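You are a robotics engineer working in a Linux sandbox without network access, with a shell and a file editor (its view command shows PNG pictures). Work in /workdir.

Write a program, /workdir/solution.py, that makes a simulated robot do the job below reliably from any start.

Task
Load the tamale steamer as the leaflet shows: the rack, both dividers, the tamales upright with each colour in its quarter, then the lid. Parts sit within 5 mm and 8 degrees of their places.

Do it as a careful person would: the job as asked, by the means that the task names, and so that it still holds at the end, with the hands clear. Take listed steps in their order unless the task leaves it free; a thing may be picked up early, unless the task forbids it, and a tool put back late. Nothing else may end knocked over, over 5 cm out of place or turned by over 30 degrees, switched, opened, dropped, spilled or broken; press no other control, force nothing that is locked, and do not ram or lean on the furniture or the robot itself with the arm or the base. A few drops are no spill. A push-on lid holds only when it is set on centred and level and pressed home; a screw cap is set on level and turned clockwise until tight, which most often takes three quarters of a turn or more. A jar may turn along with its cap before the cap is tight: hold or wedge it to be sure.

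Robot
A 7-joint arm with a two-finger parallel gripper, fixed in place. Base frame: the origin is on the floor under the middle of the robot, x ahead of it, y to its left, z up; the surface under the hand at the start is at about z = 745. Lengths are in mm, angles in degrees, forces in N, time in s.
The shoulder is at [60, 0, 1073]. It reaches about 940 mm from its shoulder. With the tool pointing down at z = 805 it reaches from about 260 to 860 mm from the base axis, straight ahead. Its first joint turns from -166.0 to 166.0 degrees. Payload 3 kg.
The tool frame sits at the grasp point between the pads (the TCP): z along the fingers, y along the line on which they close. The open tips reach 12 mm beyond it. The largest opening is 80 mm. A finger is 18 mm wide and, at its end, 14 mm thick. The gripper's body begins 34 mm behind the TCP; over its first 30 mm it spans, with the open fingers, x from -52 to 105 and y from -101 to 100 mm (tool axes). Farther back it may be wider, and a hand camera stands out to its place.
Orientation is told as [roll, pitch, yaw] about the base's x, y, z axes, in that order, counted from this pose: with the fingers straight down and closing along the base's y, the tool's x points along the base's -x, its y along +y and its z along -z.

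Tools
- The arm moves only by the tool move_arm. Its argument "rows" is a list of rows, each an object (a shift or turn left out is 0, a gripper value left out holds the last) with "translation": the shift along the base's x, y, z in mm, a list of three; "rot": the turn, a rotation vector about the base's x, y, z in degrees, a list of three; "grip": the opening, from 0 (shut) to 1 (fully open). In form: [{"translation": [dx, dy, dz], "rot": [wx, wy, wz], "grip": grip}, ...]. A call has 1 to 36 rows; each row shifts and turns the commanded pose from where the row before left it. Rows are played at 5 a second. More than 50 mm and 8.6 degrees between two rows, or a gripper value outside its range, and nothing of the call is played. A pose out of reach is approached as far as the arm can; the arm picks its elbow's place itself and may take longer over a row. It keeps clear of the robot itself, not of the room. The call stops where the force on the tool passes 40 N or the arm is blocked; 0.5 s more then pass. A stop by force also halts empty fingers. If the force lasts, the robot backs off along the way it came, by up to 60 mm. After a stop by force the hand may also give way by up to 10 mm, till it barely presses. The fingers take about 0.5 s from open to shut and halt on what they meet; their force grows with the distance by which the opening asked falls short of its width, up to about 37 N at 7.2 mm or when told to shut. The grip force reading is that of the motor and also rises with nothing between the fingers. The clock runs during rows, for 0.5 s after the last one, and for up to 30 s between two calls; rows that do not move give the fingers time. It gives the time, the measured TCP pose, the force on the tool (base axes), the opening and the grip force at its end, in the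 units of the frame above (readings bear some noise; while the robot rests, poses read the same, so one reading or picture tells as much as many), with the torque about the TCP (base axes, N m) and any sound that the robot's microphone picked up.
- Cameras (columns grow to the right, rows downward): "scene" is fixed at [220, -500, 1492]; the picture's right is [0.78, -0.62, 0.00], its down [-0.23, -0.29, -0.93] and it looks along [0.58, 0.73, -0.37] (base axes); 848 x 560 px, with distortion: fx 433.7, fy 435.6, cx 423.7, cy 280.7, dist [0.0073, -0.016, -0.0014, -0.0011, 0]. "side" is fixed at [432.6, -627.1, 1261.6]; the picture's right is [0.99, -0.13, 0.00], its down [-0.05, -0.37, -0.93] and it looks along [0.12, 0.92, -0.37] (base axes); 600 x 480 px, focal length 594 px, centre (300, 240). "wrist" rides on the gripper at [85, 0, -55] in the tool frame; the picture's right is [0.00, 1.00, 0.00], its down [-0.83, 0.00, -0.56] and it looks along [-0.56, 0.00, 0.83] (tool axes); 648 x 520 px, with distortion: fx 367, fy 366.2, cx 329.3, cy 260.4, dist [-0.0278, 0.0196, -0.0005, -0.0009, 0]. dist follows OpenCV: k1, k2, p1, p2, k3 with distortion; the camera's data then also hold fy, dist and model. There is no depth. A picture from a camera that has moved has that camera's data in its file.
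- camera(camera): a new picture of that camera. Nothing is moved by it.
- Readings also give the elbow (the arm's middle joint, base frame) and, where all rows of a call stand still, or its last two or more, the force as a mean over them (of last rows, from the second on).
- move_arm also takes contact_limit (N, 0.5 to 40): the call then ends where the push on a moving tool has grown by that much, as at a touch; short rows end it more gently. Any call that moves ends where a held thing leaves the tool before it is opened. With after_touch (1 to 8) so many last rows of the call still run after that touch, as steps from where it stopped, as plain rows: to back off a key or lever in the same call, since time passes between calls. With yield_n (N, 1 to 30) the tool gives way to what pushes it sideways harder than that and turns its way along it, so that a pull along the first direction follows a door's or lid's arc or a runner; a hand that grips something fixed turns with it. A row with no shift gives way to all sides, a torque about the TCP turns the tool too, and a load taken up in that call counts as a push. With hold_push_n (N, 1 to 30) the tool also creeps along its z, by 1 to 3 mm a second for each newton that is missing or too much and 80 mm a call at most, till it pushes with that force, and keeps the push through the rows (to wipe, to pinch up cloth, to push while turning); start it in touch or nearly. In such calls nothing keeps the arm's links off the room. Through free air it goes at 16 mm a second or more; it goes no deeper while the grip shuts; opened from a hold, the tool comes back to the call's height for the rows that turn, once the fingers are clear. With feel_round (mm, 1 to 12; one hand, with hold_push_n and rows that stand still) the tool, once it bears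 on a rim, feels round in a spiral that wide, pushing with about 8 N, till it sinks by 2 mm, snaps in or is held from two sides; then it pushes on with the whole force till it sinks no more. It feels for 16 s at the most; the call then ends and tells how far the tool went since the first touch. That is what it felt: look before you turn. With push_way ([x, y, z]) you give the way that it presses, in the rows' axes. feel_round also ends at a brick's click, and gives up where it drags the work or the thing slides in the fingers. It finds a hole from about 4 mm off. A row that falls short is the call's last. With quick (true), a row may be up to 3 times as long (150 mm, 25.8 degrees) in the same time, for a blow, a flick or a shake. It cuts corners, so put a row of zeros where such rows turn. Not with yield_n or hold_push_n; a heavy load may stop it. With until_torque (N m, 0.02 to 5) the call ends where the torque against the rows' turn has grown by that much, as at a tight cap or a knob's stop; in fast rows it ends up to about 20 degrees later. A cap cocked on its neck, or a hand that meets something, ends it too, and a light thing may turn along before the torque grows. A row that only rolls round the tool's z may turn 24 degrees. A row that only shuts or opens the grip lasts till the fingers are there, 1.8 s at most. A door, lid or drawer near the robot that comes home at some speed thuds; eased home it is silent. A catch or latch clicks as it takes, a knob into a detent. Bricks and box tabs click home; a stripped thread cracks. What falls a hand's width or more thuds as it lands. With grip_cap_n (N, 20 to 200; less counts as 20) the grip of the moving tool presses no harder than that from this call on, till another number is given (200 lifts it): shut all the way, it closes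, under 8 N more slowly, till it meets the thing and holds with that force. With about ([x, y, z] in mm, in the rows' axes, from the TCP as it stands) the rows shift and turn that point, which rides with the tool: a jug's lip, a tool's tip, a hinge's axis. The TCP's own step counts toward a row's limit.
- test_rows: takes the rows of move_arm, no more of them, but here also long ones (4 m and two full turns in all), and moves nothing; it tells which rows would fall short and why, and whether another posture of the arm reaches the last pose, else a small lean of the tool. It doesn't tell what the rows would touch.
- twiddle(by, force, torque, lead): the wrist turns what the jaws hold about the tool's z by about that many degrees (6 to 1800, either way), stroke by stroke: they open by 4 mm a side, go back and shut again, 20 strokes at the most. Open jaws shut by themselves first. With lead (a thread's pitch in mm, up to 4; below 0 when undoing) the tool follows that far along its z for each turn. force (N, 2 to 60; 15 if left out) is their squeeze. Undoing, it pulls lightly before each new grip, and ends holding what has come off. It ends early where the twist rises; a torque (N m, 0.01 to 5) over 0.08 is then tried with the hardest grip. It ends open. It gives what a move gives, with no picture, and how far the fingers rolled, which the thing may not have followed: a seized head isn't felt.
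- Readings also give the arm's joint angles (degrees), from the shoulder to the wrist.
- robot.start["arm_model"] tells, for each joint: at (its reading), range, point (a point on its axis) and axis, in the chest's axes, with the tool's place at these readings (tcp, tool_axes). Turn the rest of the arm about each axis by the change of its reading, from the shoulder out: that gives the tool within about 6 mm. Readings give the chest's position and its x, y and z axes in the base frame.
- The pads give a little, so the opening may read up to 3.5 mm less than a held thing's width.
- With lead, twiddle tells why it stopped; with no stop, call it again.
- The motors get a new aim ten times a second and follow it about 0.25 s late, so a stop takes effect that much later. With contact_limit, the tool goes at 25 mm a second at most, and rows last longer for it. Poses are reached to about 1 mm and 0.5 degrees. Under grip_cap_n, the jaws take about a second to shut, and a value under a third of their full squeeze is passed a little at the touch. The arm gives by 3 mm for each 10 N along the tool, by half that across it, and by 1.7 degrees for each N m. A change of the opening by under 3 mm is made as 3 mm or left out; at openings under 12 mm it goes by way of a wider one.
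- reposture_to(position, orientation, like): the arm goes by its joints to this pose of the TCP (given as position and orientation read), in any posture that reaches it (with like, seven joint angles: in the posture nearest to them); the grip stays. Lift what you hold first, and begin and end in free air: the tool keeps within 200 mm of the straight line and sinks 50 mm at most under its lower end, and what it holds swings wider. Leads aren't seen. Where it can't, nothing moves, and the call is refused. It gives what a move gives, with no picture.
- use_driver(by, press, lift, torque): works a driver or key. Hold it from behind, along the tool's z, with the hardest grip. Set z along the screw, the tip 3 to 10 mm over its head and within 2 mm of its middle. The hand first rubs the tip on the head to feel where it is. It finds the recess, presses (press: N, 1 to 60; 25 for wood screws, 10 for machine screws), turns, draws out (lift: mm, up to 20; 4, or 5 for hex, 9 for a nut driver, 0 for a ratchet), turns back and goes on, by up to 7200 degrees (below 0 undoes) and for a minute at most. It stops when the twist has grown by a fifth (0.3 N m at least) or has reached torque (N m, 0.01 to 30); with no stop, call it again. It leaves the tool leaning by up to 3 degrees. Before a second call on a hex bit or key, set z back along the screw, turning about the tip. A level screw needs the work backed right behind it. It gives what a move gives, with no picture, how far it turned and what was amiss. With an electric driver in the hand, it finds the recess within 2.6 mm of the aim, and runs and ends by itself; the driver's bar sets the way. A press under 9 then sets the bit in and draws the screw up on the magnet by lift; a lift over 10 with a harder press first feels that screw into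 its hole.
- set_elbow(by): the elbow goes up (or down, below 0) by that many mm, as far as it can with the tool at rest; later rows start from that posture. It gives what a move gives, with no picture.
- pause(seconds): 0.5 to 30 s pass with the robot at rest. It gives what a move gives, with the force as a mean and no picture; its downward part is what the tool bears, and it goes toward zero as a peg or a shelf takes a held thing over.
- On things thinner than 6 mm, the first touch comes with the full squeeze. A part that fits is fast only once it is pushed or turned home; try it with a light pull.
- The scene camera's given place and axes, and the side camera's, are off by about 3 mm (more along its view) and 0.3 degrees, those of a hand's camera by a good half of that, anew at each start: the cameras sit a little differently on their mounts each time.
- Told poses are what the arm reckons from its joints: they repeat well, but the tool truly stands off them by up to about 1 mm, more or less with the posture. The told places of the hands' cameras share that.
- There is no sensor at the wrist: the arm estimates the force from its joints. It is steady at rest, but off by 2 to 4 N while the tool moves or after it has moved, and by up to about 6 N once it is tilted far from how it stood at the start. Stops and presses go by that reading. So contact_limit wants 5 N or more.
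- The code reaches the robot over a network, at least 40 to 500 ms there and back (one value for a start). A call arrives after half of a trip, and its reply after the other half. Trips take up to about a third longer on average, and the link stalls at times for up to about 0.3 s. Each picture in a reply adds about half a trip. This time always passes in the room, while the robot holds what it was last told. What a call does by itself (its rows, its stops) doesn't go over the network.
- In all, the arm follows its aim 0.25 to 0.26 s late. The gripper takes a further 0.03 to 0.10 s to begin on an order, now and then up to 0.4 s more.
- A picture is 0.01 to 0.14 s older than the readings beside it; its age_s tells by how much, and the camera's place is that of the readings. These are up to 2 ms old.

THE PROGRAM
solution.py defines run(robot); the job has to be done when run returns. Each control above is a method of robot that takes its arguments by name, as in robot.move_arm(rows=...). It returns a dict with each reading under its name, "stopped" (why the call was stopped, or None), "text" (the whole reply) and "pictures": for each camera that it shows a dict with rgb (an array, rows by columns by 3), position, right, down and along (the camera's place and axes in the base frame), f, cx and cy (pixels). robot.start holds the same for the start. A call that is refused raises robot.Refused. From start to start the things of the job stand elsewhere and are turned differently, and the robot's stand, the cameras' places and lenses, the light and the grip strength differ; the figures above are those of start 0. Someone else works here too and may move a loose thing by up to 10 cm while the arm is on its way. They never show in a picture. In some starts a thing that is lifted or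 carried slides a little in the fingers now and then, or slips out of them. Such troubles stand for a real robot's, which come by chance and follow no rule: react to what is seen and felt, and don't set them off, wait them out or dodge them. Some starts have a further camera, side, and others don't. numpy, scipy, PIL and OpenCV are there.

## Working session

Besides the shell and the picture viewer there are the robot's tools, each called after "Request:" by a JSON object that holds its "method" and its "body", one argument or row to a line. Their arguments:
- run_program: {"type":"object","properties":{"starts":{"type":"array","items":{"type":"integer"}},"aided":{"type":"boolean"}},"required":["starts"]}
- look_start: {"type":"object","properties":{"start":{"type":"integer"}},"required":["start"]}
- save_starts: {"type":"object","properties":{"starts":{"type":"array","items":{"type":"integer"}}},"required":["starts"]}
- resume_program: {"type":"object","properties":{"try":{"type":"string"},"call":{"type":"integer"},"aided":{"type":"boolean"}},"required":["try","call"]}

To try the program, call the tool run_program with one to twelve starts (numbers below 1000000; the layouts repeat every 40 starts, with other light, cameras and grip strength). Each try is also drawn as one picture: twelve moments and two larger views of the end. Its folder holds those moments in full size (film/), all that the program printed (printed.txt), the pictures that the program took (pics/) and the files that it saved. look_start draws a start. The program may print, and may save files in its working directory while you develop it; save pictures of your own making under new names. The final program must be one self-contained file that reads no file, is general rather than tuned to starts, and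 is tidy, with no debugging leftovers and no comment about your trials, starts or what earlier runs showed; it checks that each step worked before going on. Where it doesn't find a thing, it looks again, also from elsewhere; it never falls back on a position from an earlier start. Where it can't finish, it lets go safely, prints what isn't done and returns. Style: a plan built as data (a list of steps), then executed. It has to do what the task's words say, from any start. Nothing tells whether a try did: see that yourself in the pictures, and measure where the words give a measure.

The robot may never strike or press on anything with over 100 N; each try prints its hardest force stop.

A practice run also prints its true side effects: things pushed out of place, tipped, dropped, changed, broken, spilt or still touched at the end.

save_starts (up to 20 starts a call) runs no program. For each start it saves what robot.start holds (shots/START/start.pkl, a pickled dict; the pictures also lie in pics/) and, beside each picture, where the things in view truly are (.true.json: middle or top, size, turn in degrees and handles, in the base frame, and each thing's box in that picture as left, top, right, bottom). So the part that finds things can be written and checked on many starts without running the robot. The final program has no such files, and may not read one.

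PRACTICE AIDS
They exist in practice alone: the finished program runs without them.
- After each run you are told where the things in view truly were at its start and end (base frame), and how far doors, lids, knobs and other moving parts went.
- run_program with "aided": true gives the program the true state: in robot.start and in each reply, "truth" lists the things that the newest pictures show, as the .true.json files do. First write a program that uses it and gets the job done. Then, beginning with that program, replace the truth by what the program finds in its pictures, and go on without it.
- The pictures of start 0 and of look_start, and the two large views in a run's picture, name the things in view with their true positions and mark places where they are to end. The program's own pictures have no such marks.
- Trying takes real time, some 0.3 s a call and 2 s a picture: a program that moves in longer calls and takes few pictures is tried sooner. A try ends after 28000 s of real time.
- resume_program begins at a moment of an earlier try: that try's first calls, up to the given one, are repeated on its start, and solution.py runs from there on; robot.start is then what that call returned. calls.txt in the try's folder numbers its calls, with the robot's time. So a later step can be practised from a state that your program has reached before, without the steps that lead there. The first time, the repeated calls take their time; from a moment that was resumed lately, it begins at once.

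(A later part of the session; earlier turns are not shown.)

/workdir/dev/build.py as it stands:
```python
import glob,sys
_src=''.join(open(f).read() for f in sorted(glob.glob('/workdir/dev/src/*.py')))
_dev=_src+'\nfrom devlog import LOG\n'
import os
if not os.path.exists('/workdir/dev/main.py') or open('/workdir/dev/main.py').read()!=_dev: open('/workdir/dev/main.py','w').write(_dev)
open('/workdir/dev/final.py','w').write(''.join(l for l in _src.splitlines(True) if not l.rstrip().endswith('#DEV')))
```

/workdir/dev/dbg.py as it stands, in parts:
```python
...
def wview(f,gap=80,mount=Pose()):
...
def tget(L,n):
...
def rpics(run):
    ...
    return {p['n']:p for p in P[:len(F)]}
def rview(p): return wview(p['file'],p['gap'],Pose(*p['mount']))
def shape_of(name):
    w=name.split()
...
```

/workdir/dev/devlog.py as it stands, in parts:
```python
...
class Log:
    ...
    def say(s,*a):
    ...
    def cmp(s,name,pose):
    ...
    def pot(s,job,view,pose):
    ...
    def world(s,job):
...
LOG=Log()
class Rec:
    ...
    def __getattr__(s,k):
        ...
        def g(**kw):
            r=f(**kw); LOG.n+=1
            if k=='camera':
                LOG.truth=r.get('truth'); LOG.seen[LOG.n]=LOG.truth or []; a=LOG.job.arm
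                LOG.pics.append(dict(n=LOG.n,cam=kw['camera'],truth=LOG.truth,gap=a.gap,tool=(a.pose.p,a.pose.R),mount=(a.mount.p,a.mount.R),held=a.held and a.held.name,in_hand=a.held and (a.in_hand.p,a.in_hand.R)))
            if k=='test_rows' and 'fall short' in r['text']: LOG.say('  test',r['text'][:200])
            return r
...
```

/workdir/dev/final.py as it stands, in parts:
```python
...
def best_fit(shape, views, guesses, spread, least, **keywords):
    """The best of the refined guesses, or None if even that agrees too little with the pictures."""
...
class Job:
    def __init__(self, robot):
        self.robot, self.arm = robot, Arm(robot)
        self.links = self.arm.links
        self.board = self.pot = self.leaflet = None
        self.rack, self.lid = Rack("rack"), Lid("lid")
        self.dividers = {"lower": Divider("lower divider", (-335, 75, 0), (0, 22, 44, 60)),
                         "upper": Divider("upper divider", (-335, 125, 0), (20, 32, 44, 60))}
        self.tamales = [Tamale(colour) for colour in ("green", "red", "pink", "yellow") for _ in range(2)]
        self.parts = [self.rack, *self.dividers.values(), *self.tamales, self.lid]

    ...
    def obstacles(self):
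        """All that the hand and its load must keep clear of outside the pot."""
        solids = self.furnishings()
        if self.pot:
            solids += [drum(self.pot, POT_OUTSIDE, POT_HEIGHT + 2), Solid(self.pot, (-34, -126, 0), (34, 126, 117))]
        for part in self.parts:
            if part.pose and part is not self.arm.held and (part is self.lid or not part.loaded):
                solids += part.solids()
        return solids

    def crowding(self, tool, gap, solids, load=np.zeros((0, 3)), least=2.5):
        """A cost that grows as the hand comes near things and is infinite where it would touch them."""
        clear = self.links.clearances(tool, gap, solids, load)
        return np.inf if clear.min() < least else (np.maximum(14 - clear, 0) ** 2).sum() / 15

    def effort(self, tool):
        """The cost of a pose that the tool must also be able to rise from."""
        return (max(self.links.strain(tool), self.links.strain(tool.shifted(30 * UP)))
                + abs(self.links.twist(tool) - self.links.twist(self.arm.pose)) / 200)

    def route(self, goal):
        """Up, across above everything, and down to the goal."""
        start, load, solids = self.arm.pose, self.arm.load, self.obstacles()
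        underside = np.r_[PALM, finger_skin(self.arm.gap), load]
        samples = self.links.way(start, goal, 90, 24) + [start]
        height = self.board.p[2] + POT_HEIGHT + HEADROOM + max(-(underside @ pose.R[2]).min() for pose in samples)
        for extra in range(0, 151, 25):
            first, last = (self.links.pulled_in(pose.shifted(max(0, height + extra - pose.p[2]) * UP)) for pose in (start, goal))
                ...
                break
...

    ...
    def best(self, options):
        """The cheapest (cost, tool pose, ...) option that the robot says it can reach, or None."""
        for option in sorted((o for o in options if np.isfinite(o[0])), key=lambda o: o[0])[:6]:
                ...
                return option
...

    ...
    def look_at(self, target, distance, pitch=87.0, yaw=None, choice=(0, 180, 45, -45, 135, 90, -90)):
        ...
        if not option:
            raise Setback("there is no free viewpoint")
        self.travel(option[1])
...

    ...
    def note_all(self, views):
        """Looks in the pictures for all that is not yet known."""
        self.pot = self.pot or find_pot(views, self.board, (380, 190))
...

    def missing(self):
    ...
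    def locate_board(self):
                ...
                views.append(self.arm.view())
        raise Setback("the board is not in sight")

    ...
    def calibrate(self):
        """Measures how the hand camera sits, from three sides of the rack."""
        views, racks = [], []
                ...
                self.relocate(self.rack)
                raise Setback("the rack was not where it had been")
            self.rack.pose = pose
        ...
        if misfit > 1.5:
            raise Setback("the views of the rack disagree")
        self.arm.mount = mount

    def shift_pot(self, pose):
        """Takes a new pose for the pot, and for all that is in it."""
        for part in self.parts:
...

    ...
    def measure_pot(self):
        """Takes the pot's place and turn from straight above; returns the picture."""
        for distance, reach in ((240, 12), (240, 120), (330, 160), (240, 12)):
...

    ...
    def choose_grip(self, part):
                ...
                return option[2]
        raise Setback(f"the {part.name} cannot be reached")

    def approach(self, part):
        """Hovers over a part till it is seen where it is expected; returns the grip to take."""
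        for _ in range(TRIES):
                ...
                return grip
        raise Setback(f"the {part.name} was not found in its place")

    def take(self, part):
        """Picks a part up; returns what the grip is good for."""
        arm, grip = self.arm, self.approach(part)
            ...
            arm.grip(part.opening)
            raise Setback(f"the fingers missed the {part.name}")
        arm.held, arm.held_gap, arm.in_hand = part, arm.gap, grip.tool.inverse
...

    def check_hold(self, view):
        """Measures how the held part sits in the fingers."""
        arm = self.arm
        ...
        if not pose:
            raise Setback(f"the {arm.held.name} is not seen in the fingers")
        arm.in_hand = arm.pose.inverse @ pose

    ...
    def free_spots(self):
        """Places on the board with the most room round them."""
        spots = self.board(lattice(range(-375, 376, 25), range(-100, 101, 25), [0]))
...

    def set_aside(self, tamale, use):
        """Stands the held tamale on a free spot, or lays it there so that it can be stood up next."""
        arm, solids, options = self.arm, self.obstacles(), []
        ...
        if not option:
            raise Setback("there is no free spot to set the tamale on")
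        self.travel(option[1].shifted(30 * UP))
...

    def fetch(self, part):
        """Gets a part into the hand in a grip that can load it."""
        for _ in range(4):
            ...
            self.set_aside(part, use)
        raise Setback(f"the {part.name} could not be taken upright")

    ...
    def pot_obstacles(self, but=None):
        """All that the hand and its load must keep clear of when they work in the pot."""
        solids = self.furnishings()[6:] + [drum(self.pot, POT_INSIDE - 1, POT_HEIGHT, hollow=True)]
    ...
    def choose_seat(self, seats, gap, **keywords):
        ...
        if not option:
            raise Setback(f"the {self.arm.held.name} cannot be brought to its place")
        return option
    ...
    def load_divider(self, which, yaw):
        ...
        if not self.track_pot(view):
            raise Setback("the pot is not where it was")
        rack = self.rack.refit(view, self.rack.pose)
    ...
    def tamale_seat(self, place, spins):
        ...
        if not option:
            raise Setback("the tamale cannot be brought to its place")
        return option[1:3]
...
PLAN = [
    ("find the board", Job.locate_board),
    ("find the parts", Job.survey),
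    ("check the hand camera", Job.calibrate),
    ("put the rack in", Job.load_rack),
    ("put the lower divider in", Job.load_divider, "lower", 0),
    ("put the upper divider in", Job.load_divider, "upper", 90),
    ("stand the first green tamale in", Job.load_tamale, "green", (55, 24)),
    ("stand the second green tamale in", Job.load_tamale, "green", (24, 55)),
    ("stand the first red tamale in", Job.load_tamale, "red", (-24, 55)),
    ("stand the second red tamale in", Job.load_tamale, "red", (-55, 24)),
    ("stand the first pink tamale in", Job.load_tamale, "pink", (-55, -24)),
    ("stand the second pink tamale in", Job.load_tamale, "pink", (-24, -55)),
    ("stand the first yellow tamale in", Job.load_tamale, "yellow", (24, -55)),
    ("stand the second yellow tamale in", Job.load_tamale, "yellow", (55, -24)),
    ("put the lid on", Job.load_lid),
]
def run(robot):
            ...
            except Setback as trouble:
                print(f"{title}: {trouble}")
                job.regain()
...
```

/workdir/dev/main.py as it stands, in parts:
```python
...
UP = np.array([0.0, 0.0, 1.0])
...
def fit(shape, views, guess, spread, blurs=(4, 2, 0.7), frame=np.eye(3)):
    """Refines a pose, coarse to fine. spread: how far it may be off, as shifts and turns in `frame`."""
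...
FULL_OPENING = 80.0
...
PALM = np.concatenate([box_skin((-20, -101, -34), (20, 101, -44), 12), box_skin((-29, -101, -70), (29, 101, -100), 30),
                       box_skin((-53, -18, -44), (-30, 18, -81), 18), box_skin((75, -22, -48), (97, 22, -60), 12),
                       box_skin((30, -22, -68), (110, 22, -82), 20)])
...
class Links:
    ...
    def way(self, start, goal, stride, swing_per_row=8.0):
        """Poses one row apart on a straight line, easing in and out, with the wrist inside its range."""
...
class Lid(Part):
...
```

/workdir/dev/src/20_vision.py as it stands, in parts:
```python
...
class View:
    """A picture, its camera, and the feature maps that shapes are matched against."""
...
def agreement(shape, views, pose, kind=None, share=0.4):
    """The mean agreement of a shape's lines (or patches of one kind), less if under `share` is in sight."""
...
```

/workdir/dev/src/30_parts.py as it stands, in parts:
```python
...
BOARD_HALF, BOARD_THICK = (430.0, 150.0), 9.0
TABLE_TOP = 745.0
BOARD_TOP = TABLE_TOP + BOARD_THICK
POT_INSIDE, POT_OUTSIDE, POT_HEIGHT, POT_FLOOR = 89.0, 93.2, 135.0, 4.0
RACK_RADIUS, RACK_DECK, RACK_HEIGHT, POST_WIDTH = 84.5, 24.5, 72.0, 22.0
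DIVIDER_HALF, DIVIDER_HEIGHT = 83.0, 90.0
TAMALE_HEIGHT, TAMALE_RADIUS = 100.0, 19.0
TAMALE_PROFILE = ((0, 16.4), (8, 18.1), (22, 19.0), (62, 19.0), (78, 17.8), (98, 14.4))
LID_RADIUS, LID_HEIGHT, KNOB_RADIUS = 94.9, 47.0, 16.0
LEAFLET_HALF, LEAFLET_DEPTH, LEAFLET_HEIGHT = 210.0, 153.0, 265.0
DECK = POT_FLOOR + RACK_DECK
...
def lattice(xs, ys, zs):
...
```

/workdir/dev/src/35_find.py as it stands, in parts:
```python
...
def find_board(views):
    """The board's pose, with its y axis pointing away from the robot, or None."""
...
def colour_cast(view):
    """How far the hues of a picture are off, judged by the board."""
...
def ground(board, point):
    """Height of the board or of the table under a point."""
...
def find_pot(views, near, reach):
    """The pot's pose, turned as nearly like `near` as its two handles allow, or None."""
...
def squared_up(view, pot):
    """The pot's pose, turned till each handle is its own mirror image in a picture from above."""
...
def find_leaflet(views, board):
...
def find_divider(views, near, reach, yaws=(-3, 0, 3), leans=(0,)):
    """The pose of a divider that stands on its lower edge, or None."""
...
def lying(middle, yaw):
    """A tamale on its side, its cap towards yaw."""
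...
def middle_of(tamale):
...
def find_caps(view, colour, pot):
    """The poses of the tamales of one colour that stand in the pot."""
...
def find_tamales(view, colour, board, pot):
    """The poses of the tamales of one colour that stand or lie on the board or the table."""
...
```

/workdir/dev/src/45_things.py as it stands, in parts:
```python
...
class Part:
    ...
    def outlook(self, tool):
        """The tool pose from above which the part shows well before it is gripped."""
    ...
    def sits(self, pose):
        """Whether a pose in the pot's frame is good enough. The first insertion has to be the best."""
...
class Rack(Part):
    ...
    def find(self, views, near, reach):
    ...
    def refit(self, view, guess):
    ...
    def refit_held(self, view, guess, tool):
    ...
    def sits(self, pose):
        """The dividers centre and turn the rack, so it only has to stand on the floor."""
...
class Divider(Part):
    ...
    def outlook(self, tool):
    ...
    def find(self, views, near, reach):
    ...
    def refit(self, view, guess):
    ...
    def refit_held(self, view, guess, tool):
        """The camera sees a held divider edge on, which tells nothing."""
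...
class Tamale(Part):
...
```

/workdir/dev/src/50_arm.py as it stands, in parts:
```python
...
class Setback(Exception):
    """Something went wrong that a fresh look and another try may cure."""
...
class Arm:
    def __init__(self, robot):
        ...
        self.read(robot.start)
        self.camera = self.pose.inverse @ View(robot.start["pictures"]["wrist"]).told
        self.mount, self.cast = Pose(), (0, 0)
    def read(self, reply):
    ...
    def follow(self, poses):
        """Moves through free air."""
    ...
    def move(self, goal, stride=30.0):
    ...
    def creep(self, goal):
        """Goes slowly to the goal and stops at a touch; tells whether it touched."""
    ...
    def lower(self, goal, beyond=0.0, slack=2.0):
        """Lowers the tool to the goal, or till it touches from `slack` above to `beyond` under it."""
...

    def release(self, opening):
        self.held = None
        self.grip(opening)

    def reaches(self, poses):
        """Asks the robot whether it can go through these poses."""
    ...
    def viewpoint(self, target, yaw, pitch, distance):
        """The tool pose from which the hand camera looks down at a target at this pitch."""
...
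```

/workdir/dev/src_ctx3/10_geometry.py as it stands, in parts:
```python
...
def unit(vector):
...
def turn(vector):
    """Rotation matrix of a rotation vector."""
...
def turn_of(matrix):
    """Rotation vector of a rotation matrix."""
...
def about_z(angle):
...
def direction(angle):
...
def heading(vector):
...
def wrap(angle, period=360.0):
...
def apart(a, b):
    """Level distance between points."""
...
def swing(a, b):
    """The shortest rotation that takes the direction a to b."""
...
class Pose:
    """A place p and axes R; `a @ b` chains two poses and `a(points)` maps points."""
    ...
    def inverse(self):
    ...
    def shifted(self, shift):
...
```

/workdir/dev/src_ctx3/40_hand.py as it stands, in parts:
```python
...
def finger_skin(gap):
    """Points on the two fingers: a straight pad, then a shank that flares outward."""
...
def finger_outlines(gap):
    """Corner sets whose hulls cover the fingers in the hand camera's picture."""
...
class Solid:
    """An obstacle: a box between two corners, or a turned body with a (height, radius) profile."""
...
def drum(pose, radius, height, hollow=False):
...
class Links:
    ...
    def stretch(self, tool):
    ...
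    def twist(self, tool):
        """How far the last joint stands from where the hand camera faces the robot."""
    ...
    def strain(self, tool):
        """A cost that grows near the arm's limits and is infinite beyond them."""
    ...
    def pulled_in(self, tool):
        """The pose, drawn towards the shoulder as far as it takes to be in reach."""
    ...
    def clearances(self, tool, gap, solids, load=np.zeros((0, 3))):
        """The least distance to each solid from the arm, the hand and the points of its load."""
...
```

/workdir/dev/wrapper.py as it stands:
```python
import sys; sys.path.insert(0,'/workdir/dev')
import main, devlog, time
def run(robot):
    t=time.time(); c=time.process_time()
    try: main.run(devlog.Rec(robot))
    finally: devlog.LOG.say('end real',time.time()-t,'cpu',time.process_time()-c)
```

```bash
cd /workdir/dev; cat > src/60_job.py <<'EOF'
# ---------------------------------------------------------------- the job

HOVER = 75.0  # the last look is taken from this far above a grip
HEADROOM = 22.0  # between the pot's rim and whatever crosses the table
TRIES = 6


class Job:
    def __init__(self, robot):
        self.robot, self.arm = robot, Arm(robot)
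        self.links = self.arm.links
        self.board = self.pot = self.leaflet = None
        self.rack, self.lid = Rack("rack", Pose(POT_FLOOR * UP)), Lid("lid", Pose((POT_HEIGHT - 7.5) * UP))
        self.dividers = {"lower": Divider("lower divider", (-335, 75, 0), (0, 22, 44, 60)),
                         "upper": Divider("upper divider", (-335, 125, 0), (20, 32, 44, 60))}
        self.tamales = [Tamale(colour) for colour in COLOURS for _ in range(2)]
        self.parts = [self.rack, *self.dividers.values(), *self.tamales, self.lid]
        self.surveys = 0

    # ------------------------------------------------------------ room to move

    def leaflet_solids(self):
        if not self.leaflet:
            return []
        page = self.leaflet @ Pose(R=swing(UP, unit(np.array([0, LEAFLET_DEPTH, LEAFLET_HEIGHT]))))
        return [Solid(page, (-LEAFLET_HALF, 0, -100), (LEAFLET_HALF, 200, np.hypot(LEAFLET_DEPTH, LEAFLET_HEIGHT)))]

    def standing_solids(self):
        """All that stands on the board and the table: pegs, leaflet, pot and loose parts."""
        solids = self.leaflet_solids() + [Solid(self.board @ divider.holder, (x - 6, -10, 0), (x + 6, 10, 22))
                                          for divider in self.dividers.values() for x in (-52, 52)]
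        if self.pot:
            solids += [drum(self.pot, POT_OUTSIDE, POT_HEIGHT + 2), Solid(self.pot, (-34, -126, 0), (34, 126, 117))]
        for part in self.parts:
            if part.pose and part is not self.arm.held and (part is self.lid or not part.loaded):
                solids += part.solids()
        return solids

    def obstacles(self):
        """All that the hand and its load must keep clear of outside the pot."""
        return self.standing_solids() + [Solid(self.board, (-900, -300, -200), (900, 700, -BOARD_THICK)),
                                         Solid(self.board, (-BOARD_HALF[0], -BOARD_HALF[1], -50), (*BOARD_HALF, 0))]

    def pot_obstacles(self):
        """All that the hand and its load must keep clear of when they work in the pot."""
        solids = self.leaflet_solids() + [drum(self.pot, POT_INSIDE - 1, POT_HEIGHT, hollow=True)]
        return solids + [solid for tamale in self.tamales if tamale.loaded for solid in tamale.solids()]

    def crowding(self, tool, gap, solids, load=np.zeros((0, 3)), least=2.5):
        """A cost that grows as the hand comes near things and is infinite where it would touch them."""
        clear = self.links.clearances(tool, gap, solids, load)
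        return np.inf if clear.min() < least else (np.maximum(14 - clear, 0) ** 2).sum() / 15

    def effort(self, tool):
        """The cost of a pose that the tool must also be able to rise from."""
        return (max(self.links.strain(tool), self.links.strain(tool.shifted(30 * UP)))
                + abs(self.links.twist(tool) - self.links.twist(self.arm.pose)) / 200)

    def route(self, goal):
        """Up, across above everything, and down to the goal."""
        start, load, solids = self.arm.pose, self.arm.load, self.obstacles()
        underside = np.r_[PALM, finger_skin(self.arm.gap), load]
        samples = self.links.way(start, goal, 90, 24) + [start]
        height = BOARD_TOP + POT_HEIGHT + HEADROOM + max(-(underside @ pose.R[2]).min() for pose in samples)
        for extra in range(0, 151, 25):
            first, last = (self.links.pulled_in(pose.shifted(max(0, height + extra - pose.p[2]) * UP)) for pose in (start, goal))
            if all(self.links.clearances(pose, self.arm.gap, solids, load).min() > 12 for pose in self.links.way(first, last, 45, 16)):
                break
        stride = 32 if self.arm.held else 45
        return self.links.way(start, first, 24) + self.links.way(first, last, stride) + self.links.way(last, goal, 18)

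    def travel(self, goal):
        self.arm.follow(self.route(goal))

    def best(self, options):
        """The cheapest (cost, tool pose, ...) option that the robot says it can reach, or None."""
        for option in sorted((o for o in options if np.isfinite(o[0])), key=lambda o: o[0])[:6]:
            if self.arm.reaches(self.route(option[1])):
                return option
        return None

    # ------------------------------------------------------------ looking

    def look(self):
        """A picture by the hand camera, with empty fingers opened out of the way."""
        if not self.arm.held and self.arm.gap < FULL_OPENING - 5:
            self.arm.grip(FULL_OPENING)
        return self.arm.view()

    def look_at(self, target, distance, pitch=87.0, yaw=None, choice=(0, 180, 45, -45, 135, 90, -90)):
        """A picture of a place, from the nearest viewpoint that is free and in reach."""
        yaw = heading(target - self.links.shoulder) if yaw is None else yaw
        solids, options = self.obstacles(), []
        for (rank, extra), flatter in itertools.product(enumerate(choice), (0, 12, 24, 36)):
            tool = self.arm.viewpoint(target, yaw + extra, pitch - flatter, distance)
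            cost = self.links.strain(tool) + rank + flatter / 2
            options.append((cost + self.crowding(tool, FULL_OPENING, solids, self.arm.load, 15), tool))
        option = self.best(options)
        if not option:
            raise Setback("there is no free viewpoint")
        self.travel(option[1])
        return self.look()

    def in_pot(self, pose):
        return bool(apart(pose.p, self.pot.p) < POT_INSIDE)

    def note_tamales(self, view, inside=False):
        """Updates the places of the tamales that a picture shows, outside the pot or inside it."""
        for colour in COLOURS:
            tamales = [t for t in self.tamales if t.colour == colour and t is not self.arm.held
                       and (not t.pose or t.loaded == inside)]
            if not tamales:
                continue
            seen = find_caps(view, colour, self.pot) if inside else find_tamales(view, colour, self.board, self.pot)
            while tamales and seen:
                distance, tamale, pose = min(((apart(middle_of(t.pose), middle_of(p)) if t.pose else 25, t, p)
                                              for t in tamales for p in seen), key=lambda pair: pair[0])
                if distance > 140:
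                    break
                tamale.pose, tamale.loaded = pose, inside
                tamales.remove(tamale)
                seen.remove(pose)

    def note_all(self, views):
        """Looks in the pictures for all that is not yet known."""
        self.pot = self.pot or find_pot(views, self.board, (380, 190))
        self.leaflet = self.leaflet or find_leaflet(views, self.board)
        for part in (self.rack, self.lid):
            part.pose = part.pose or part.find(views, self.board, (520, 240))
        for divider in self.dividers.values():
            divider.pose = divider.pose or find_divider(views, self.board @ divider.holder, (18, 18))
        for view in views if self.pot else []:
            self.note_tamales(view)

    def locate_board(self):
        """Finds the board in the first pictures, or else in pictures from above, and takes its colour."""
        pictures = self.robot.start["pictures"]
        views = [View(pictures["scene"]), View(pictures["wrist"], [self.arm.pose(c) for c in finger_outlines(self.arm.gap)])]
        self.board = find_board(views)
        for azimuth in (0, 45, -45):
            if not self.board:
                self.arm.move(self.arm.viewpoint(550 * direction(azimuth) + TABLE_TOP * UP, azimuth, 75, 470))
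                views.append(self.look())
                self.board = find_board(views)
        if not self.board:
            raise Setback("the board is not in sight")
        self.arm.cast = colour_cast(self.look_at(self.board.p, 460, yaw=self.board.yaw + 90))
        LOG.say("cast", 100 * np.array(self.arm.cast))  #DEV

    def survey(self, wanted=None):
        """Looks over the table, from more places as long as the pot or a wanted part is missing."""
        rounds = [[(-280, 10), (0, 10), (280, 10)], [(150, 130), (-150, 130), (-150, -130), (150, -130)],
                  [(420, -100), (420, 150), (0, 220), (-420, 150), (-420, -100)]]
        if self.board.inverse(self.arm.pose.p)[0] > 0:
            rounds[0].reverse()
        distance, yaw = ((460, 90), (400, 115), (430, 65))[self.surveys % 3]
        self.surveys += 1
        for places in rounds:
            self.note_all([self.look_at(self.board((u, v, 0)), distance, yaw=self.board.yaw + yaw) for u, v in places])
            LOG.world(self)  #DEV
            if self.pot and all(part.pose for part in wanted or self.parts):
                return
        if not self.pot:
            raise Setback("the pot is not in sight")

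    def relocate(self, part):
        """Finds a part again that is not where it was: near that place, in the pot, or anywhere."""
        places = [part.pose] if part.pose else []
        places += [self.pot @ part.seat] if part.seat and part.insertions else []
        part.pose, part.loaded = None, False
        for near in places:
            view = self.look_at(near.p, 370)
            if isinstance(part, Tamale):
                self.note_tamales(view, self.in_pot(near))
            else:
                part.pose = part.find([view], near, (130, 130)) or part.refit(view, near)
            if part.pose:
                break
        else:
            self.survey([part])
        LOG.say("relocated", part.name, LOG.cmp(part.name, part.pose))  #DEV
        if not part.pose:
            raise Setback(f"the {part.name} is not in sight")
        part.loaded = self.in_pot(part.pose)

    def calibrate(self):
        """Measures how the hand camera sits, from three sides of the rack."""
        if not self.rack.pose:
            self.relocate(self.rack)
        views, racks = [], []
        for distance, pitch, extra in ((330, 87, 0), (250, 56, -50), (250, 56, 130)):
            deck = self.rack.pose(RACK_DECK * UP)
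            view = self.look_at(deck, distance, pitch, heading(deck - self.links.shoulder) + extra, (0, 25, -25, 50))
            pose = self.rack.refit(view, self.rack.pose)
            if not pose:
                self.relocate(self.rack)
                raise Setback("the rack was not where it had been")
            self.rack.pose = pose
            views.append(view)
            racks.append(pose)
        mount, misfit = calibrate(views, racks)
        LOG.say("mount", mount.p, turn_of(mount.R), misfit)  #DEV
        if misfit > 1.5:
            raise Setback("the views of the rack disagree")
        self.arm.mount = mount

    def shift_pot(self, pose):
        """Takes a new pose for the pot, and for all that is in it."""
        for part in self.parts:
            if part.loaded:
                part.pose = pose @ self.pot.inverse @ part.pose
        self.pot = pose

    def measure_pot(self):
        """Takes the pot's place and turn from straight above; returns the picture."""
        for distance, reach in ((240, 12), (240, 120), (330, 200), (240, 12)):
            view = self.look_at(self.pot(POT_HEIGHT * UP), distance)
            pose = find_pot([view], self.pot, (reach, reach))
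            if pose:
                moved = apart(pose.p, self.pot.p)
                LOG.pot(self, view, squared_up(view, pose))  #DEV
                self.shift_pot(squared_up(view, pose))
                if moved < 20:
                    return view
        raise Setback("the pot is not in sight")

    def track_pot(self, view):
        """Follows the pot by what shows of it beside the held part."""
        pose = fit(rim_shape, [view], self.pot, (2, 2, 0, 0, 0, 0), (2, 0.7))
        LOG.pot(self, view, pose)  #DEV
        if agreement(rim_shape, [view], pose, share=0.05) < 0.28 or apart(pose.p, self.pot.p) > 4.5:
            raise Setback("the pot is not where it was")
        if self.arm.held not in (self.rack, self.lid):
            self.shift_pot(pose)

    def inspect(self, part):
        """Looks whether a part that is in the pot sits in its place."""
        view = self.look_at(self.pot(POT_HEIGHT * UP), 260) if part is self.lid else self.measure_pot()
        self.note_tamales(view, inside=True)
        pose = part.refit(view, part.pose)
        LOG.part("check", part, view, pose)  #DEV
        if not pose:
            self.relocate(part)
            raise Setback(f"the {part.name} was not in its place")
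        part.pose = pose
        return part.sits(self.pot.inverse @ pose)

    # ------------------------------------------------------------ taking and setting down

    def grip_options(self, part, grips):
        solids, least = (self.pot_obstacles(), -1) if part.loaded else (self.obstacles(), 2.5)
        options = []
        for grip in grips:
            tool = part.pose @ grip.tool
            cost = grip.cost + self.effort(tool)
            if np.isfinite(cost):
                cost += self.crowding(tool, part.opening, solids, least=least)
            options.append((cost, tool, grip))
        return options

    def choose_grip(self, part):
        for grips in part.grips():
            option = self.best(self.grip_options(part, grips))
            if option:
                LOG.say("grip", part.name, option[2].use, option[0], option[2].tool.p, self.links.stretch(option[1]), self.links.twist(option[1]))  #DEV
                return option[2]
        raise Setback(f"the {part.name} cannot be reached")

    def approach(self, part):
        """Hovers over a part till it is seen where it is expected; returns the grip to take."""
        for _ in range(TRIES):
            if not part.pose:
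                self.relocate(part)
            grip, expected = self.choose_grip(part), part.pose
            self.travel(self.links.pulled_in(part.outlook(expected @ grip.tool).shifted(HOVER * UP)))
            view = self.look()
            pose = part.refit(view, expected)
            LOG.part("hover", part, view, pose)  #DEV
            if not pose:
                self.relocate(part)
                continue
            self.note_tamales(view)
            part.pose = pose
            if apart(pose.p, expected.p) < 15 and np.isfinite(self.grip_options(part, [grip])[0][0]):
                return grip
        raise Setback(f"the {part.name} was not found in its place")

    def take(self, part):
        """Picks a part up; returns what the grip is good for."""
        arm, grip = self.arm, self.approach(part)
        tool = part.pose @ grip.tool
        outward = unit(UP - tool.R[2, 1] * tool.R[:, 1])
        arm.grip(part.opening)
        arm.move(self.links.pulled_in(tool.shifted(35 * outward)), 20)
        arm.lower(tool)
        arm.grip(0)
        if not part.widths[0] < arm.gap < part.widths[1]:
            arm.grip(part.opening)
            raise Setback(f"the fingers missed the {part.name}")
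        arm.held, arm.held_gap, arm.in_hand = part, arm.gap, grip.tool.inverse
        part.loaded = False
        arm.move(arm.pose.shifted(30 * outward), 8)
        return grip.use

    def check_hold(self, view):
        """Measures how the held part sits in the fingers."""
        arm = self.arm
        pose = arm.held.refit_held(view, arm.pose @ arm.in_hand, arm.pose)
        LOG.part("held", arm.held, view, pose, arm)  #DEV
        if not pose:
            raise Setback(f"the {arm.held.name} is not seen in the fingers")
        arm.in_hand = arm.pose.inverse @ pose

    def let_go(self, pose):
        """Leaves the held part at a pose and lifts the hand off it."""
        arm, part = self.arm, self.arm.held
        part.pose, part.loaded, arm.held = pose, self.in_pot(pose), None
        arm.grip(max(part.opening, arm.gap + 4))
        arm.move(self.links.pulled_in(arm.pose.shifted(45 * UP)), 8)

    def put_back(self):
        """Returns the held part to where it was taken from."""
        arm, pose = self.arm, self.arm.held.pose
        self.travel(self.links.pulled_in((pose @ arm.in_hand.inverse).shifted(45 * UP)))
        arm.creep((pose @ arm.in_hand.inverse).shifted(-4 * UP))
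        self.let_go(pose)

    def free_spots(self):
        """Places on the board with the most room round them."""
        spots = self.board(lattice(range(-375, 376, 25), range(-100, 101, 25), [0]))
        room = np.min([solid.distance(spots + 15 * UP) for solid in self.standing_solids()], axis=0)
        cost = -np.minimum(room, 110) + 0.15 * abs(apart(spots, self.links.shoulder) - 570) + 0.03 * apart(spots, self.arm.pose.p)
        chosen = []
        for index in np.argsort(cost):
            if room[index] > 35 and len(chosen) < 8 and all(apart(spots[index], other) > 60 for other in chosen):
                chosen.append(spots[index])
        return chosen

    def set_aside(self, tamale, use):
        """Stands the held tamale on a free spot, or lays it there so that it can be stood up next."""
        arm, solids, options = self.arm, self.obstacles(), []
        now = arm.pose @ arm.in_hand
        for (rank, spot), yaw in itertools.product(enumerate(self.free_spots()), range(0, 360, 20)):
            if use == "lay":
                pose, cost = lying(spot + TAMALE_RADIUS * UP, yaw), rank / 2
                cost += min(self.effort(pose @ g.tool) + self.crowding(pose @ g.tool, tamale.opening, solids)
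                            for g in next(tamale.grips(pose)))
                pose.R = about_z(yaw - heading(now.axis)) @ swing(now.axis, unit(now.axis * (1, 1, 0))) @ now.R
            else:
                pose, cost = Pose(spot, about_z(yaw)), rank / 2
            tool = pose @ arm.in_hand.inverse
            cost += self.effort(tool)
            if np.isfinite(cost):
                cost += self.crowding(tool.shifted(4 * UP), tamale.opening, solids, arm.load)
            options.append((cost, tool, pose))
        option = self.best(options)
        if not option:
            raise Setback("there is no free spot to set the tamale on")
        _, tool, pose = option
        self.travel(tool.shifted(60 * UP))
        self.check_hold(arm.view())
        tool = pose @ arm.in_hand.inverse
        arm.move(tool.shifted(20 * UP), 10)
        arm.lower(tool, beyond=8, slack=8)
        self.let_go(Pose(pose.p, swing(UP, pose.axis)))

    def fetch(self, part):
        """Gets a part into the hand in a grip that can load it."""
        for _ in range(4):
            use = "load" if self.arm.held is part else self.take(part)
            if use == "load":
                return
            self.set_aside(part, use)
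        raise Setback(f"the {part.name} could not be taken upright")

    # ------------------------------------------------------------ loading

    def choose_turn(self, seat, turns):
        """The held part's seat, given the one of these turns that suits the arm best."""
        solids, options = self.pot_obstacles(), []
        for turned in (seat @ Pose(R=about_z(angle)) for angle in turns):
            tool = self.pot @ turned @ self.arm.in_hand.inverse
            cost = self.effort(tool)
            if np.isfinite(cost):
                cost += self.crowding(tool, self.arm.held.opening, solids, least=-3)
            options.append((cost, tool, turned))
        option = self.best(options)
        if not option:
            raise Setback(f"the {self.arm.held.name} cannot be brought to its place")
        return option[2]

    def hover_over(self, seat):
        """Carries the held part to just above the rim, checks it and the pot, and returns the picture."""
        arm = self.arm
        tool = self.pot @ seat @ arm.in_hand.inverse
        self.travel(tool.shifted((self.pot.p[2] + POT_HEIGHT + HEADROOM - tool(arm.load)[:, 2].min()) * UP))
        view = arm.view()
        self.check_hold(view)
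        self.track_pot(arm.view(hide_load=True) if arm.held is self.rack else view)
        arm.held.insertions += 1
        return view

    def line_up(self, tool):
        """Moves level to straight above a tool pose."""
        self.arm.move(Pose(np.r_[tool.p[:2], self.arm.pose.p[2]], tool.R), 10)

    def insert_rack(self, rack):
        """The hand is wider than the pot, so it lets the rack down as far as it can without touching the rim."""
        seat = self.choose_turn(rack.seat.shifted(24 * UP), range(0, 360, 90))
        self.hover_over(seat)
        tool = self.pot @ seat @ self.arm.in_hand.inverse
        tool.p[2] += self.pot.p[2] + POT_HEIGHT + 2.5 - tool(PALM)[:, 2].min()
        self.line_up(tool)
        self.arm.lower(tool, slack=4)
        self.let_go(self.pot @ Pose(rack.seat.p, seat.R))

    def insert_divider(self, divider):
        """Enters the slot where the rack stands, then centres and turns the rack while going down."""
        arm, seat = self.arm, self.choose_turn(divider.seat, (0, 180))
        self.rack.pose = self.rack.refit(self.hover_over(seat), self.rack.pose) or self.rack.pose
        ideal = self.pot @ seat
        askew = wrap(self.rack.pose.yaw - ideal.yaw, 90)
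        slot = Pose(np.r_[self.rack.pose.p[:2], ideal.p[2]], about_z(askew - np.clip(askew, -1.5, 1.5)) @ ideal.R)
        centred = ideal @ Pose((ideal.inverse(slot.p)[0], 0, 0))
        feel = Pose((4 * (divider.insertions // 2) * (-1) ** divider.insertions, 0, 0))
        self.line_up(slot @ feel @ arm.in_hand.inverse)
        arm.lower((slot @ feel @ arm.in_hand.inverse).shifted(30 * UP))
        arm.lower(centred @ feel @ arm.in_hand.inverse, beyond=7, slack=18)
        self.let_go(centred)

    def tamale_seat(self, tamale, spins):
        """The turn and the slight lean that give the fingers most room, and the tool's pose for it.

        The finger tips stay above the dividers, so the tamale slides down the last few mm."""
        arm, solids, options = self.arm, self.pot_obstacles(), []
        leans = [np.zeros(3)] + [size * direction(way) for size in (1.3, 2.6) for way in range(0, 360, 45)]
        walls = [solid for divider in self.dividers.values() for solid in divider.solids()]
        fingers = finger_skin(tamale.tight_opening)
        for spin, lean in itertools.product(spins, leans):
            seat = Pose(tamale.seat.p, turn(lean) @ about_z(spin))
            tool = self.pot @ seat @ arm.in_hand.inverse
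            tool.p[2] += max(-2, self.pot.p[2] + DECK + DIVIDER_HEIGHT + 1.7 - tool(fingers)[:, 2].min())
            hand, load = tool(fingers), tool(arm.load)
            room = min([s.distance(hand).min() for s in solids] + [s.distance(load).min() + 1 for s in solids + walls])
            options.append((3 * (0.6 * np.linalg.norm(lean) - min(room, 4.0)), tool, seat, room))
        options.sort(key=lambda option: option[0])
        option = self.best([(cost + self.effort(tool), tool, seat, room) for cost, tool, seat, room in options[:300]])
        if not option:
            raise Setback("the tamale cannot be brought to its place")
        LOG.say("seat", option[2].yaw, option[2].tilt, "room", option[3], "twist", self.links.twist(option[1]))  #DEV
        return option[2], option[1]

    def insert_tamale(self, tamale):
        seat, _ = self.tamale_seat(tamale, range(0, 360, 6))
        self.hover_over(seat)
        seat, tool = self.tamale_seat(tamale, seat.yaw + np.arange(-9, 10, 3))
        self.line_up(tool)
        self.arm.lower(tool, slack=9)
        self.let_go(self.pot @ tamale.seat)

    def insert_lid(self, lid):
        seat = self.choose_turn(lid.seat, range(0, 360, 30))
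        self.hover_over(seat)
        tool = self.pot @ seat @ self.arm.in_hand.inverse
        self.line_up(tool)
        self.arm.lower(tool, beyond=7, slack=12)
        self.let_go(self.pot @ seat)

    def load(self, part, insert):
        """Brings a part to its seat unless it is there already, and checks that it sits."""
        if part.loaded and self.inspect(part):
            return
        if part.insertions or part in (self.rack, self.lid):
            self.measure_pot()
        self.fetch(part)
        insert(part)
        if not self.inspect(part):
            raise Setback(f"the {part.name} does not sit in its place")

    def load_rack(self):
        self.load(self.rack, self.insert_rack)

    def load_divider(self, which, yaw):
        self.dividers[which].seat = Pose(DECK * UP, about_z(yaw))
        self.load(self.dividers[which], self.insert_divider)

    def load_tamale(self, colour, place):
        kind = [tamale for tamale in self.tamales if tamale.colour == colour]
        chosen = [tamale for tamale in kind if tamale.seat and apart(tamale.seat.p, (*place, 0)) < 1]
        tamale = min(chosen or [tamale for tamale in kind if not tamale.seat],
                     key=lambda t: t.pose.tilt + apart(t.pose.p, self.links.shoulder) / 100 if t.pose else np.inf)
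        tamale.seat = Pose((*place, DECK))
        self.load(tamale, self.insert_tamale)

    def check_tamales(self):
        for tamale in self.tamales:
            self.load(tamale, self.insert_tamale)

    def load_lid(self):
        self.load(self.lid, self.insert_lid)

    # ------------------------------------------------------------ setbacks

    def note_fall(self, part, pose):
        """Expects a part that has left the fingers straight under where it was."""
        part.loaded = self.in_pot(pose) and bool(part.seat)
        height = self.pot.p[2] + part.seat.p[2] if part.loaded else ground(self.board, pose.p)
        part.pose = Pose(np.r_[pose.p[:2], height], about_z(pose.yaw) if pose.tilt < 45 else pose.R)
        if pose.tilt >= 45:
            part.pose = lying(np.r_[middle_of(pose)[:2], height + TAMALE_RADIUS], heading(pose.axis))

    def regain(self, trouble, for_good):
        """Lifts the hand clear and empties it. A divider is kept, as its holder is hard to enter."""
        for _ in range(3):
            if isinstance(trouble, Lost):
                self.note_fall(trouble.part, trouble.pose)
            try:
                self.arm.move(self.links.pulled_in(self.arm.pose.shifted(40 * UP)), 10)
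                if self.arm.held and (for_good or not isinstance(self.arm.held, Divider)):
                    self.put_back()
                return
            except Setback as further:
                LOG.say("FURTHER", further)  #DEV
                trouble = further

    def attempt(self, title, action, *arguments):
        """Does a step of the plan, trying again after setbacks; tells whether it got done."""
        LOG.say("==", title)  #DEV
        for left in reversed(range(TRIES)):
            try:
                action(self, *arguments)
                return True
            except Setback as trouble:
                print(f"{title}: {trouble}")
                LOG.say("SETBACK", trouble)  #DEV
                self.regain(trouble, for_good=not left)
        return False


# ---------------------------------------------------------------- the plan
# The leaflet's steps. Places and turns are in the pot's frame: y runs to the far handle, x to the right.

PLAN = [
    ("find the board", Job.locate_board),
    ("find the parts", Job.survey),
    ("measure the hand camera", Job.calibrate),
    ("put the rack in", Job.load_rack),
    ("put the lower divider in", Job.load_divider, "lower", 0),
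    ("put the upper divider in", Job.load_divider, "upper", 90),
    ("stand the first green tamale in", Job.load_tamale, "green", (55, 24)),
    ("stand the second green tamale in", Job.load_tamale, "green", (24, 55)),
    ("stand the first red tamale in", Job.load_tamale, "red", (-24, 55)),
    ("stand the second red tamale in", Job.load_tamale, "red", (-55, 24)),
    ("stand the first pink tamale in", Job.load_tamale, "pink", (-55, -24)),
    ("stand the second pink tamale in", Job.load_tamale, "pink", (-24, -55)),
    ("stand the first yellow tamale in", Job.load_tamale, "yellow", (24, -55)),
    ("stand the second yellow tamale in", Job.load_tamale, "yellow", (55, -24)),
    ("check all the tamales", Job.check_tamales),
    ("put the lid on", Job.load_lid),
]


def run(robot):
    job = Job(robot)
    LOG.job = job  #DEV
    for index, step in enumerate(PLAN):
        if not job.attempt(*step):
            print("Not done: " + "; ".join(title for title, *_ in PLAN[index:]))
            return
    print("The steamer is loaded.")
EOF
python3 - <<'EOF'
def sub(f,a,b):
    s=open('/workdir/dev/src/'+f).read(); assert s.count(a)==1,(f,a); open('/workdir/dev/src/'+f,'w').write(s.replace(a,b))
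sub('50_arm.py','''    def release(self, opening):
        self.held = None
        self.grip(opening)

''','')
sub('30_parts.py','TAMALE_PROFILE =','COLOURS = ("green", "red", "pink", "yellow")\nTAMALE_PROFILE =')
EOF
sed -i 's/mount=(a.mount.p,a.mount.R),/mount=(a.mount.p,a.mount.R),cast=a.cast,/' devlog.py
python3 - <<'EOF'
s=open('/workdir/dev/dbg.py').read()
s=s.replace("def rview(p): return wview(p['file'],p['gap'],Pose(*p['mount']))","def rview(p):\n    v=wview(p['file'],p['gap'],Pose(*p['mount'])); v.cast=p.get('cast',(0,0)); return v")
open('/workdir/dev/dbg.py','w').write(s)
EOF
cat > t1.py <<'EOF'
from dbg import *
import time
D=Divider('d',(0,0,0),(0,))
for run in sorted(glob.glob('/workdir/runs/01[45]_start*')):
    try: P=rpics(run)
    except Exception: continue
    for n,p in P.items():
        for f in p.get('fits',[]):
            if 'divider' in f['name'] and f['tag'] in('hover','check') and f['guess']:
                v=rview(p); g=Pose(*f['guess']); t0=time.time(); pose=D.refit(v,g)
                t=tget(p['truth'],f['name'].split()[0]); t=t[0] if t else None
                if not t: continue
                s=f"{run[-11:]} {n} {f['tag']} {f['name'][:5]} true tilt {t['tilt']} z {t['centre'][2]}"
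                for q in [pose]+([D.find([v],g,(60,60))] if t['tilt']>1 or not pose else []):
                    s+=' | NONE' if not q else f" | {np.round(q((0,0,45))-t['centre'],1)} tilt {q.tilt:.1f} q {agreement(divider_shape,[v],q):.2f}"
                print(s)
EOF
python3 t1.py | awk 'NR%2==0 || /NONE/ || !/true tilt 0/'
```

```text
/014_start0 75 check lower true tilt 0 z 827.0 | [-0.9  2.3  0.5] tilt 0.0 q 0.77
/014_start0 95 check upper true tilt 0 z 827.0 | [0.1 5.4 0.4] tilt 3.1 q 0.89
/014_start1 92 check lower true tilt 0 z 827.0 | [-0.2  0.5  0.5] tilt 0.0 q 0.88
/014_start1 112 check upper true tilt 0 z 827.0 | [0.  1.  0.5] tilt 0.0 q 0.98
014_start21 61 check lower true tilt 0 z 827.0 | [-1.2 -0.   0.5] tilt 0.0 q 0.79
014_start21 81 check upper true tilt 0 z 827.0 | [-0.1 -0.   0.5] tilt 0.0 q 0.73
/014_start3 61 check lower true tilt 0 z 827.0 | [-0.6  2.   0.5] tilt 0.0 q 0.77
/014_start3 81 check upper true tilt 0 z 827.0 | [1.  3.9 0.5] tilt 0.0 q 0.73
/014_start4 62 check lower true tilt 2 z 827.0 | [-4.1 -2.8  0.3] tilt 4.7 q 0.90 | [-4.5 -2.3  1. ] tilt 4.8 q 0.89
/014_start4 83 check upper true tilt 0 z 827.0 | [ 1.  -3.9  0.5] tilt 0.0 q 0.81
/014_start6 63 check lower true tilt 2 z 827.0 | [5.  0.7 0.4] tilt 4.5 q 0.95 | [4.3 1.4 0.4] tilt 4.6 q 0.95
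/014_start6 83 check upper true tilt 0 z 827.0 | [ 0.6 -1.6  0.5] tilt 0.0 q 0.85
/015_start0 52 hover upper true tilt 0 z 799.0 | [-0.9  0.8  0. ] tilt 0.0 q 0.72
/015_start0 84 hover lower true tilt 6 z 799.0 | [-1.6  2.4  0. ] tilt 6.3 q 0.94 | [-1.6  2.3  0.4] tilt 6.3 q 0.94
015_start12 24 hover lower true tilt 0 z 799.0 | [0.2 1.4 0. ] tilt 0.0 q 0.66
015_start12 85 hover lower true tilt 6 z 799.0 | [-2.1 -0.5 17.5] tilt 7.0 q 0.54 | [-8.6  9.8 18.3] tilt 10.6 q 0.65
015_start14 21 hover lower true tilt 0 z 799.0 | [-3.   1.2  0. ] tilt 0.0 q 0.86
015_start14 69 hover lower true tilt 5 z 799.0 | [-2.   1.  -0.3] tilt 5.0 q 0.77 | [-2.   0.8  0.2] tilt 5.0 q 0.78
015_start21 38 hover upper true tilt 0 z 799.0 | [ 0.2 -0.9  0. ] tilt 0.0 q 0.81
015_start21 70 hover lower true tilt 3 z 799.0 | [ 0.2 -0.3 -0.1] tilt 3.4 q 0.82 | [ 0.2 -0.4 -0.1] tilt 3.4 q 0.82
/015_start3 21 hover lower true tilt 0 z 799.0 | [-0.8  2.1  0. ] tilt 0.0 q 0.75
/015_start3 69 hover lower true tilt 6 z 799.0 | [-1.7  2.5  0. ] tilt 6.4 q 0.91 | [ 23.   47.7 -25.1] tilt 40.5 q 0.87
/015_start4 39 hover upper true tilt 0 z 799.0 | [0.9 0.3 0. ] tilt 0.0 q 0.69
/015_start4 71 hover lower true tilt 6 z 799.0 | [ 0.3  0.8 -0.1] tilt 6.2 q 0.74 | [0.2 0.8 0.3] tilt 6.3 q 0.75
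/015_start9 23 hover lower true tilt 0 z 799.0 | [-2.1  1.3  0. ] tilt 0.0 q 0.76
```

```bash
cd /workdir/dev; cat > ed.py <<'EOF'
def sub(f,a,b):
    import glob
    f=glob.glob('/workdir/dev/src/'+f+'*')[0]
    s=open(f).read(); assert s.count(a)==1,(f,s.count(a),a); open(f,'w').write(s.replace(a,b))
EOF
python3 - <<'EOF'
from ed import sub
sub('45','''        pose = best_fit(divider_shape, [view], [guess], (2, 2, 0, 1.5, 0, 1), 0.35, frame=about_z(guess.yaw))
''','''        """A lean shows only from the side; a slight one is left out, keeping the top edge's place."""
        lean = 1.5 if abs(guess.inverse(view.camera.p)[1]) > 30 else 0
        pose = best_fit(divider_shape, [view], [guess], (2, 2, 0, lean, 0, 1), 0.35, frame=about_z(guess.yaw))
''')
sub('45','''        return super().sits(pose) and pose.tilt < 4 and abs''','''        """The top edge has some play in the rack's slot."""
        return apart(pose(DIVIDER_HEIGHT * UP), self.seat.p) < 6 and pose.tilt < 4 and abs''')
sub('45','if pose and not self.loaded and pose.tilt < 2:','if pose and pose.p[2] < BOARD_TOP + 6 and pose.tilt < 2:')
sub('60','part.find([view], near, (130, 130)) or part.refit(view, near)','part.refit(view, near) or part.find([view], near, (130, 130))')
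EOF
python3 build.py; cp wrapper.py ../solution.py; python3 -c "import main"; python3 -m pyflakes final.py 2>/dev/null
```

```text
(no output)
```

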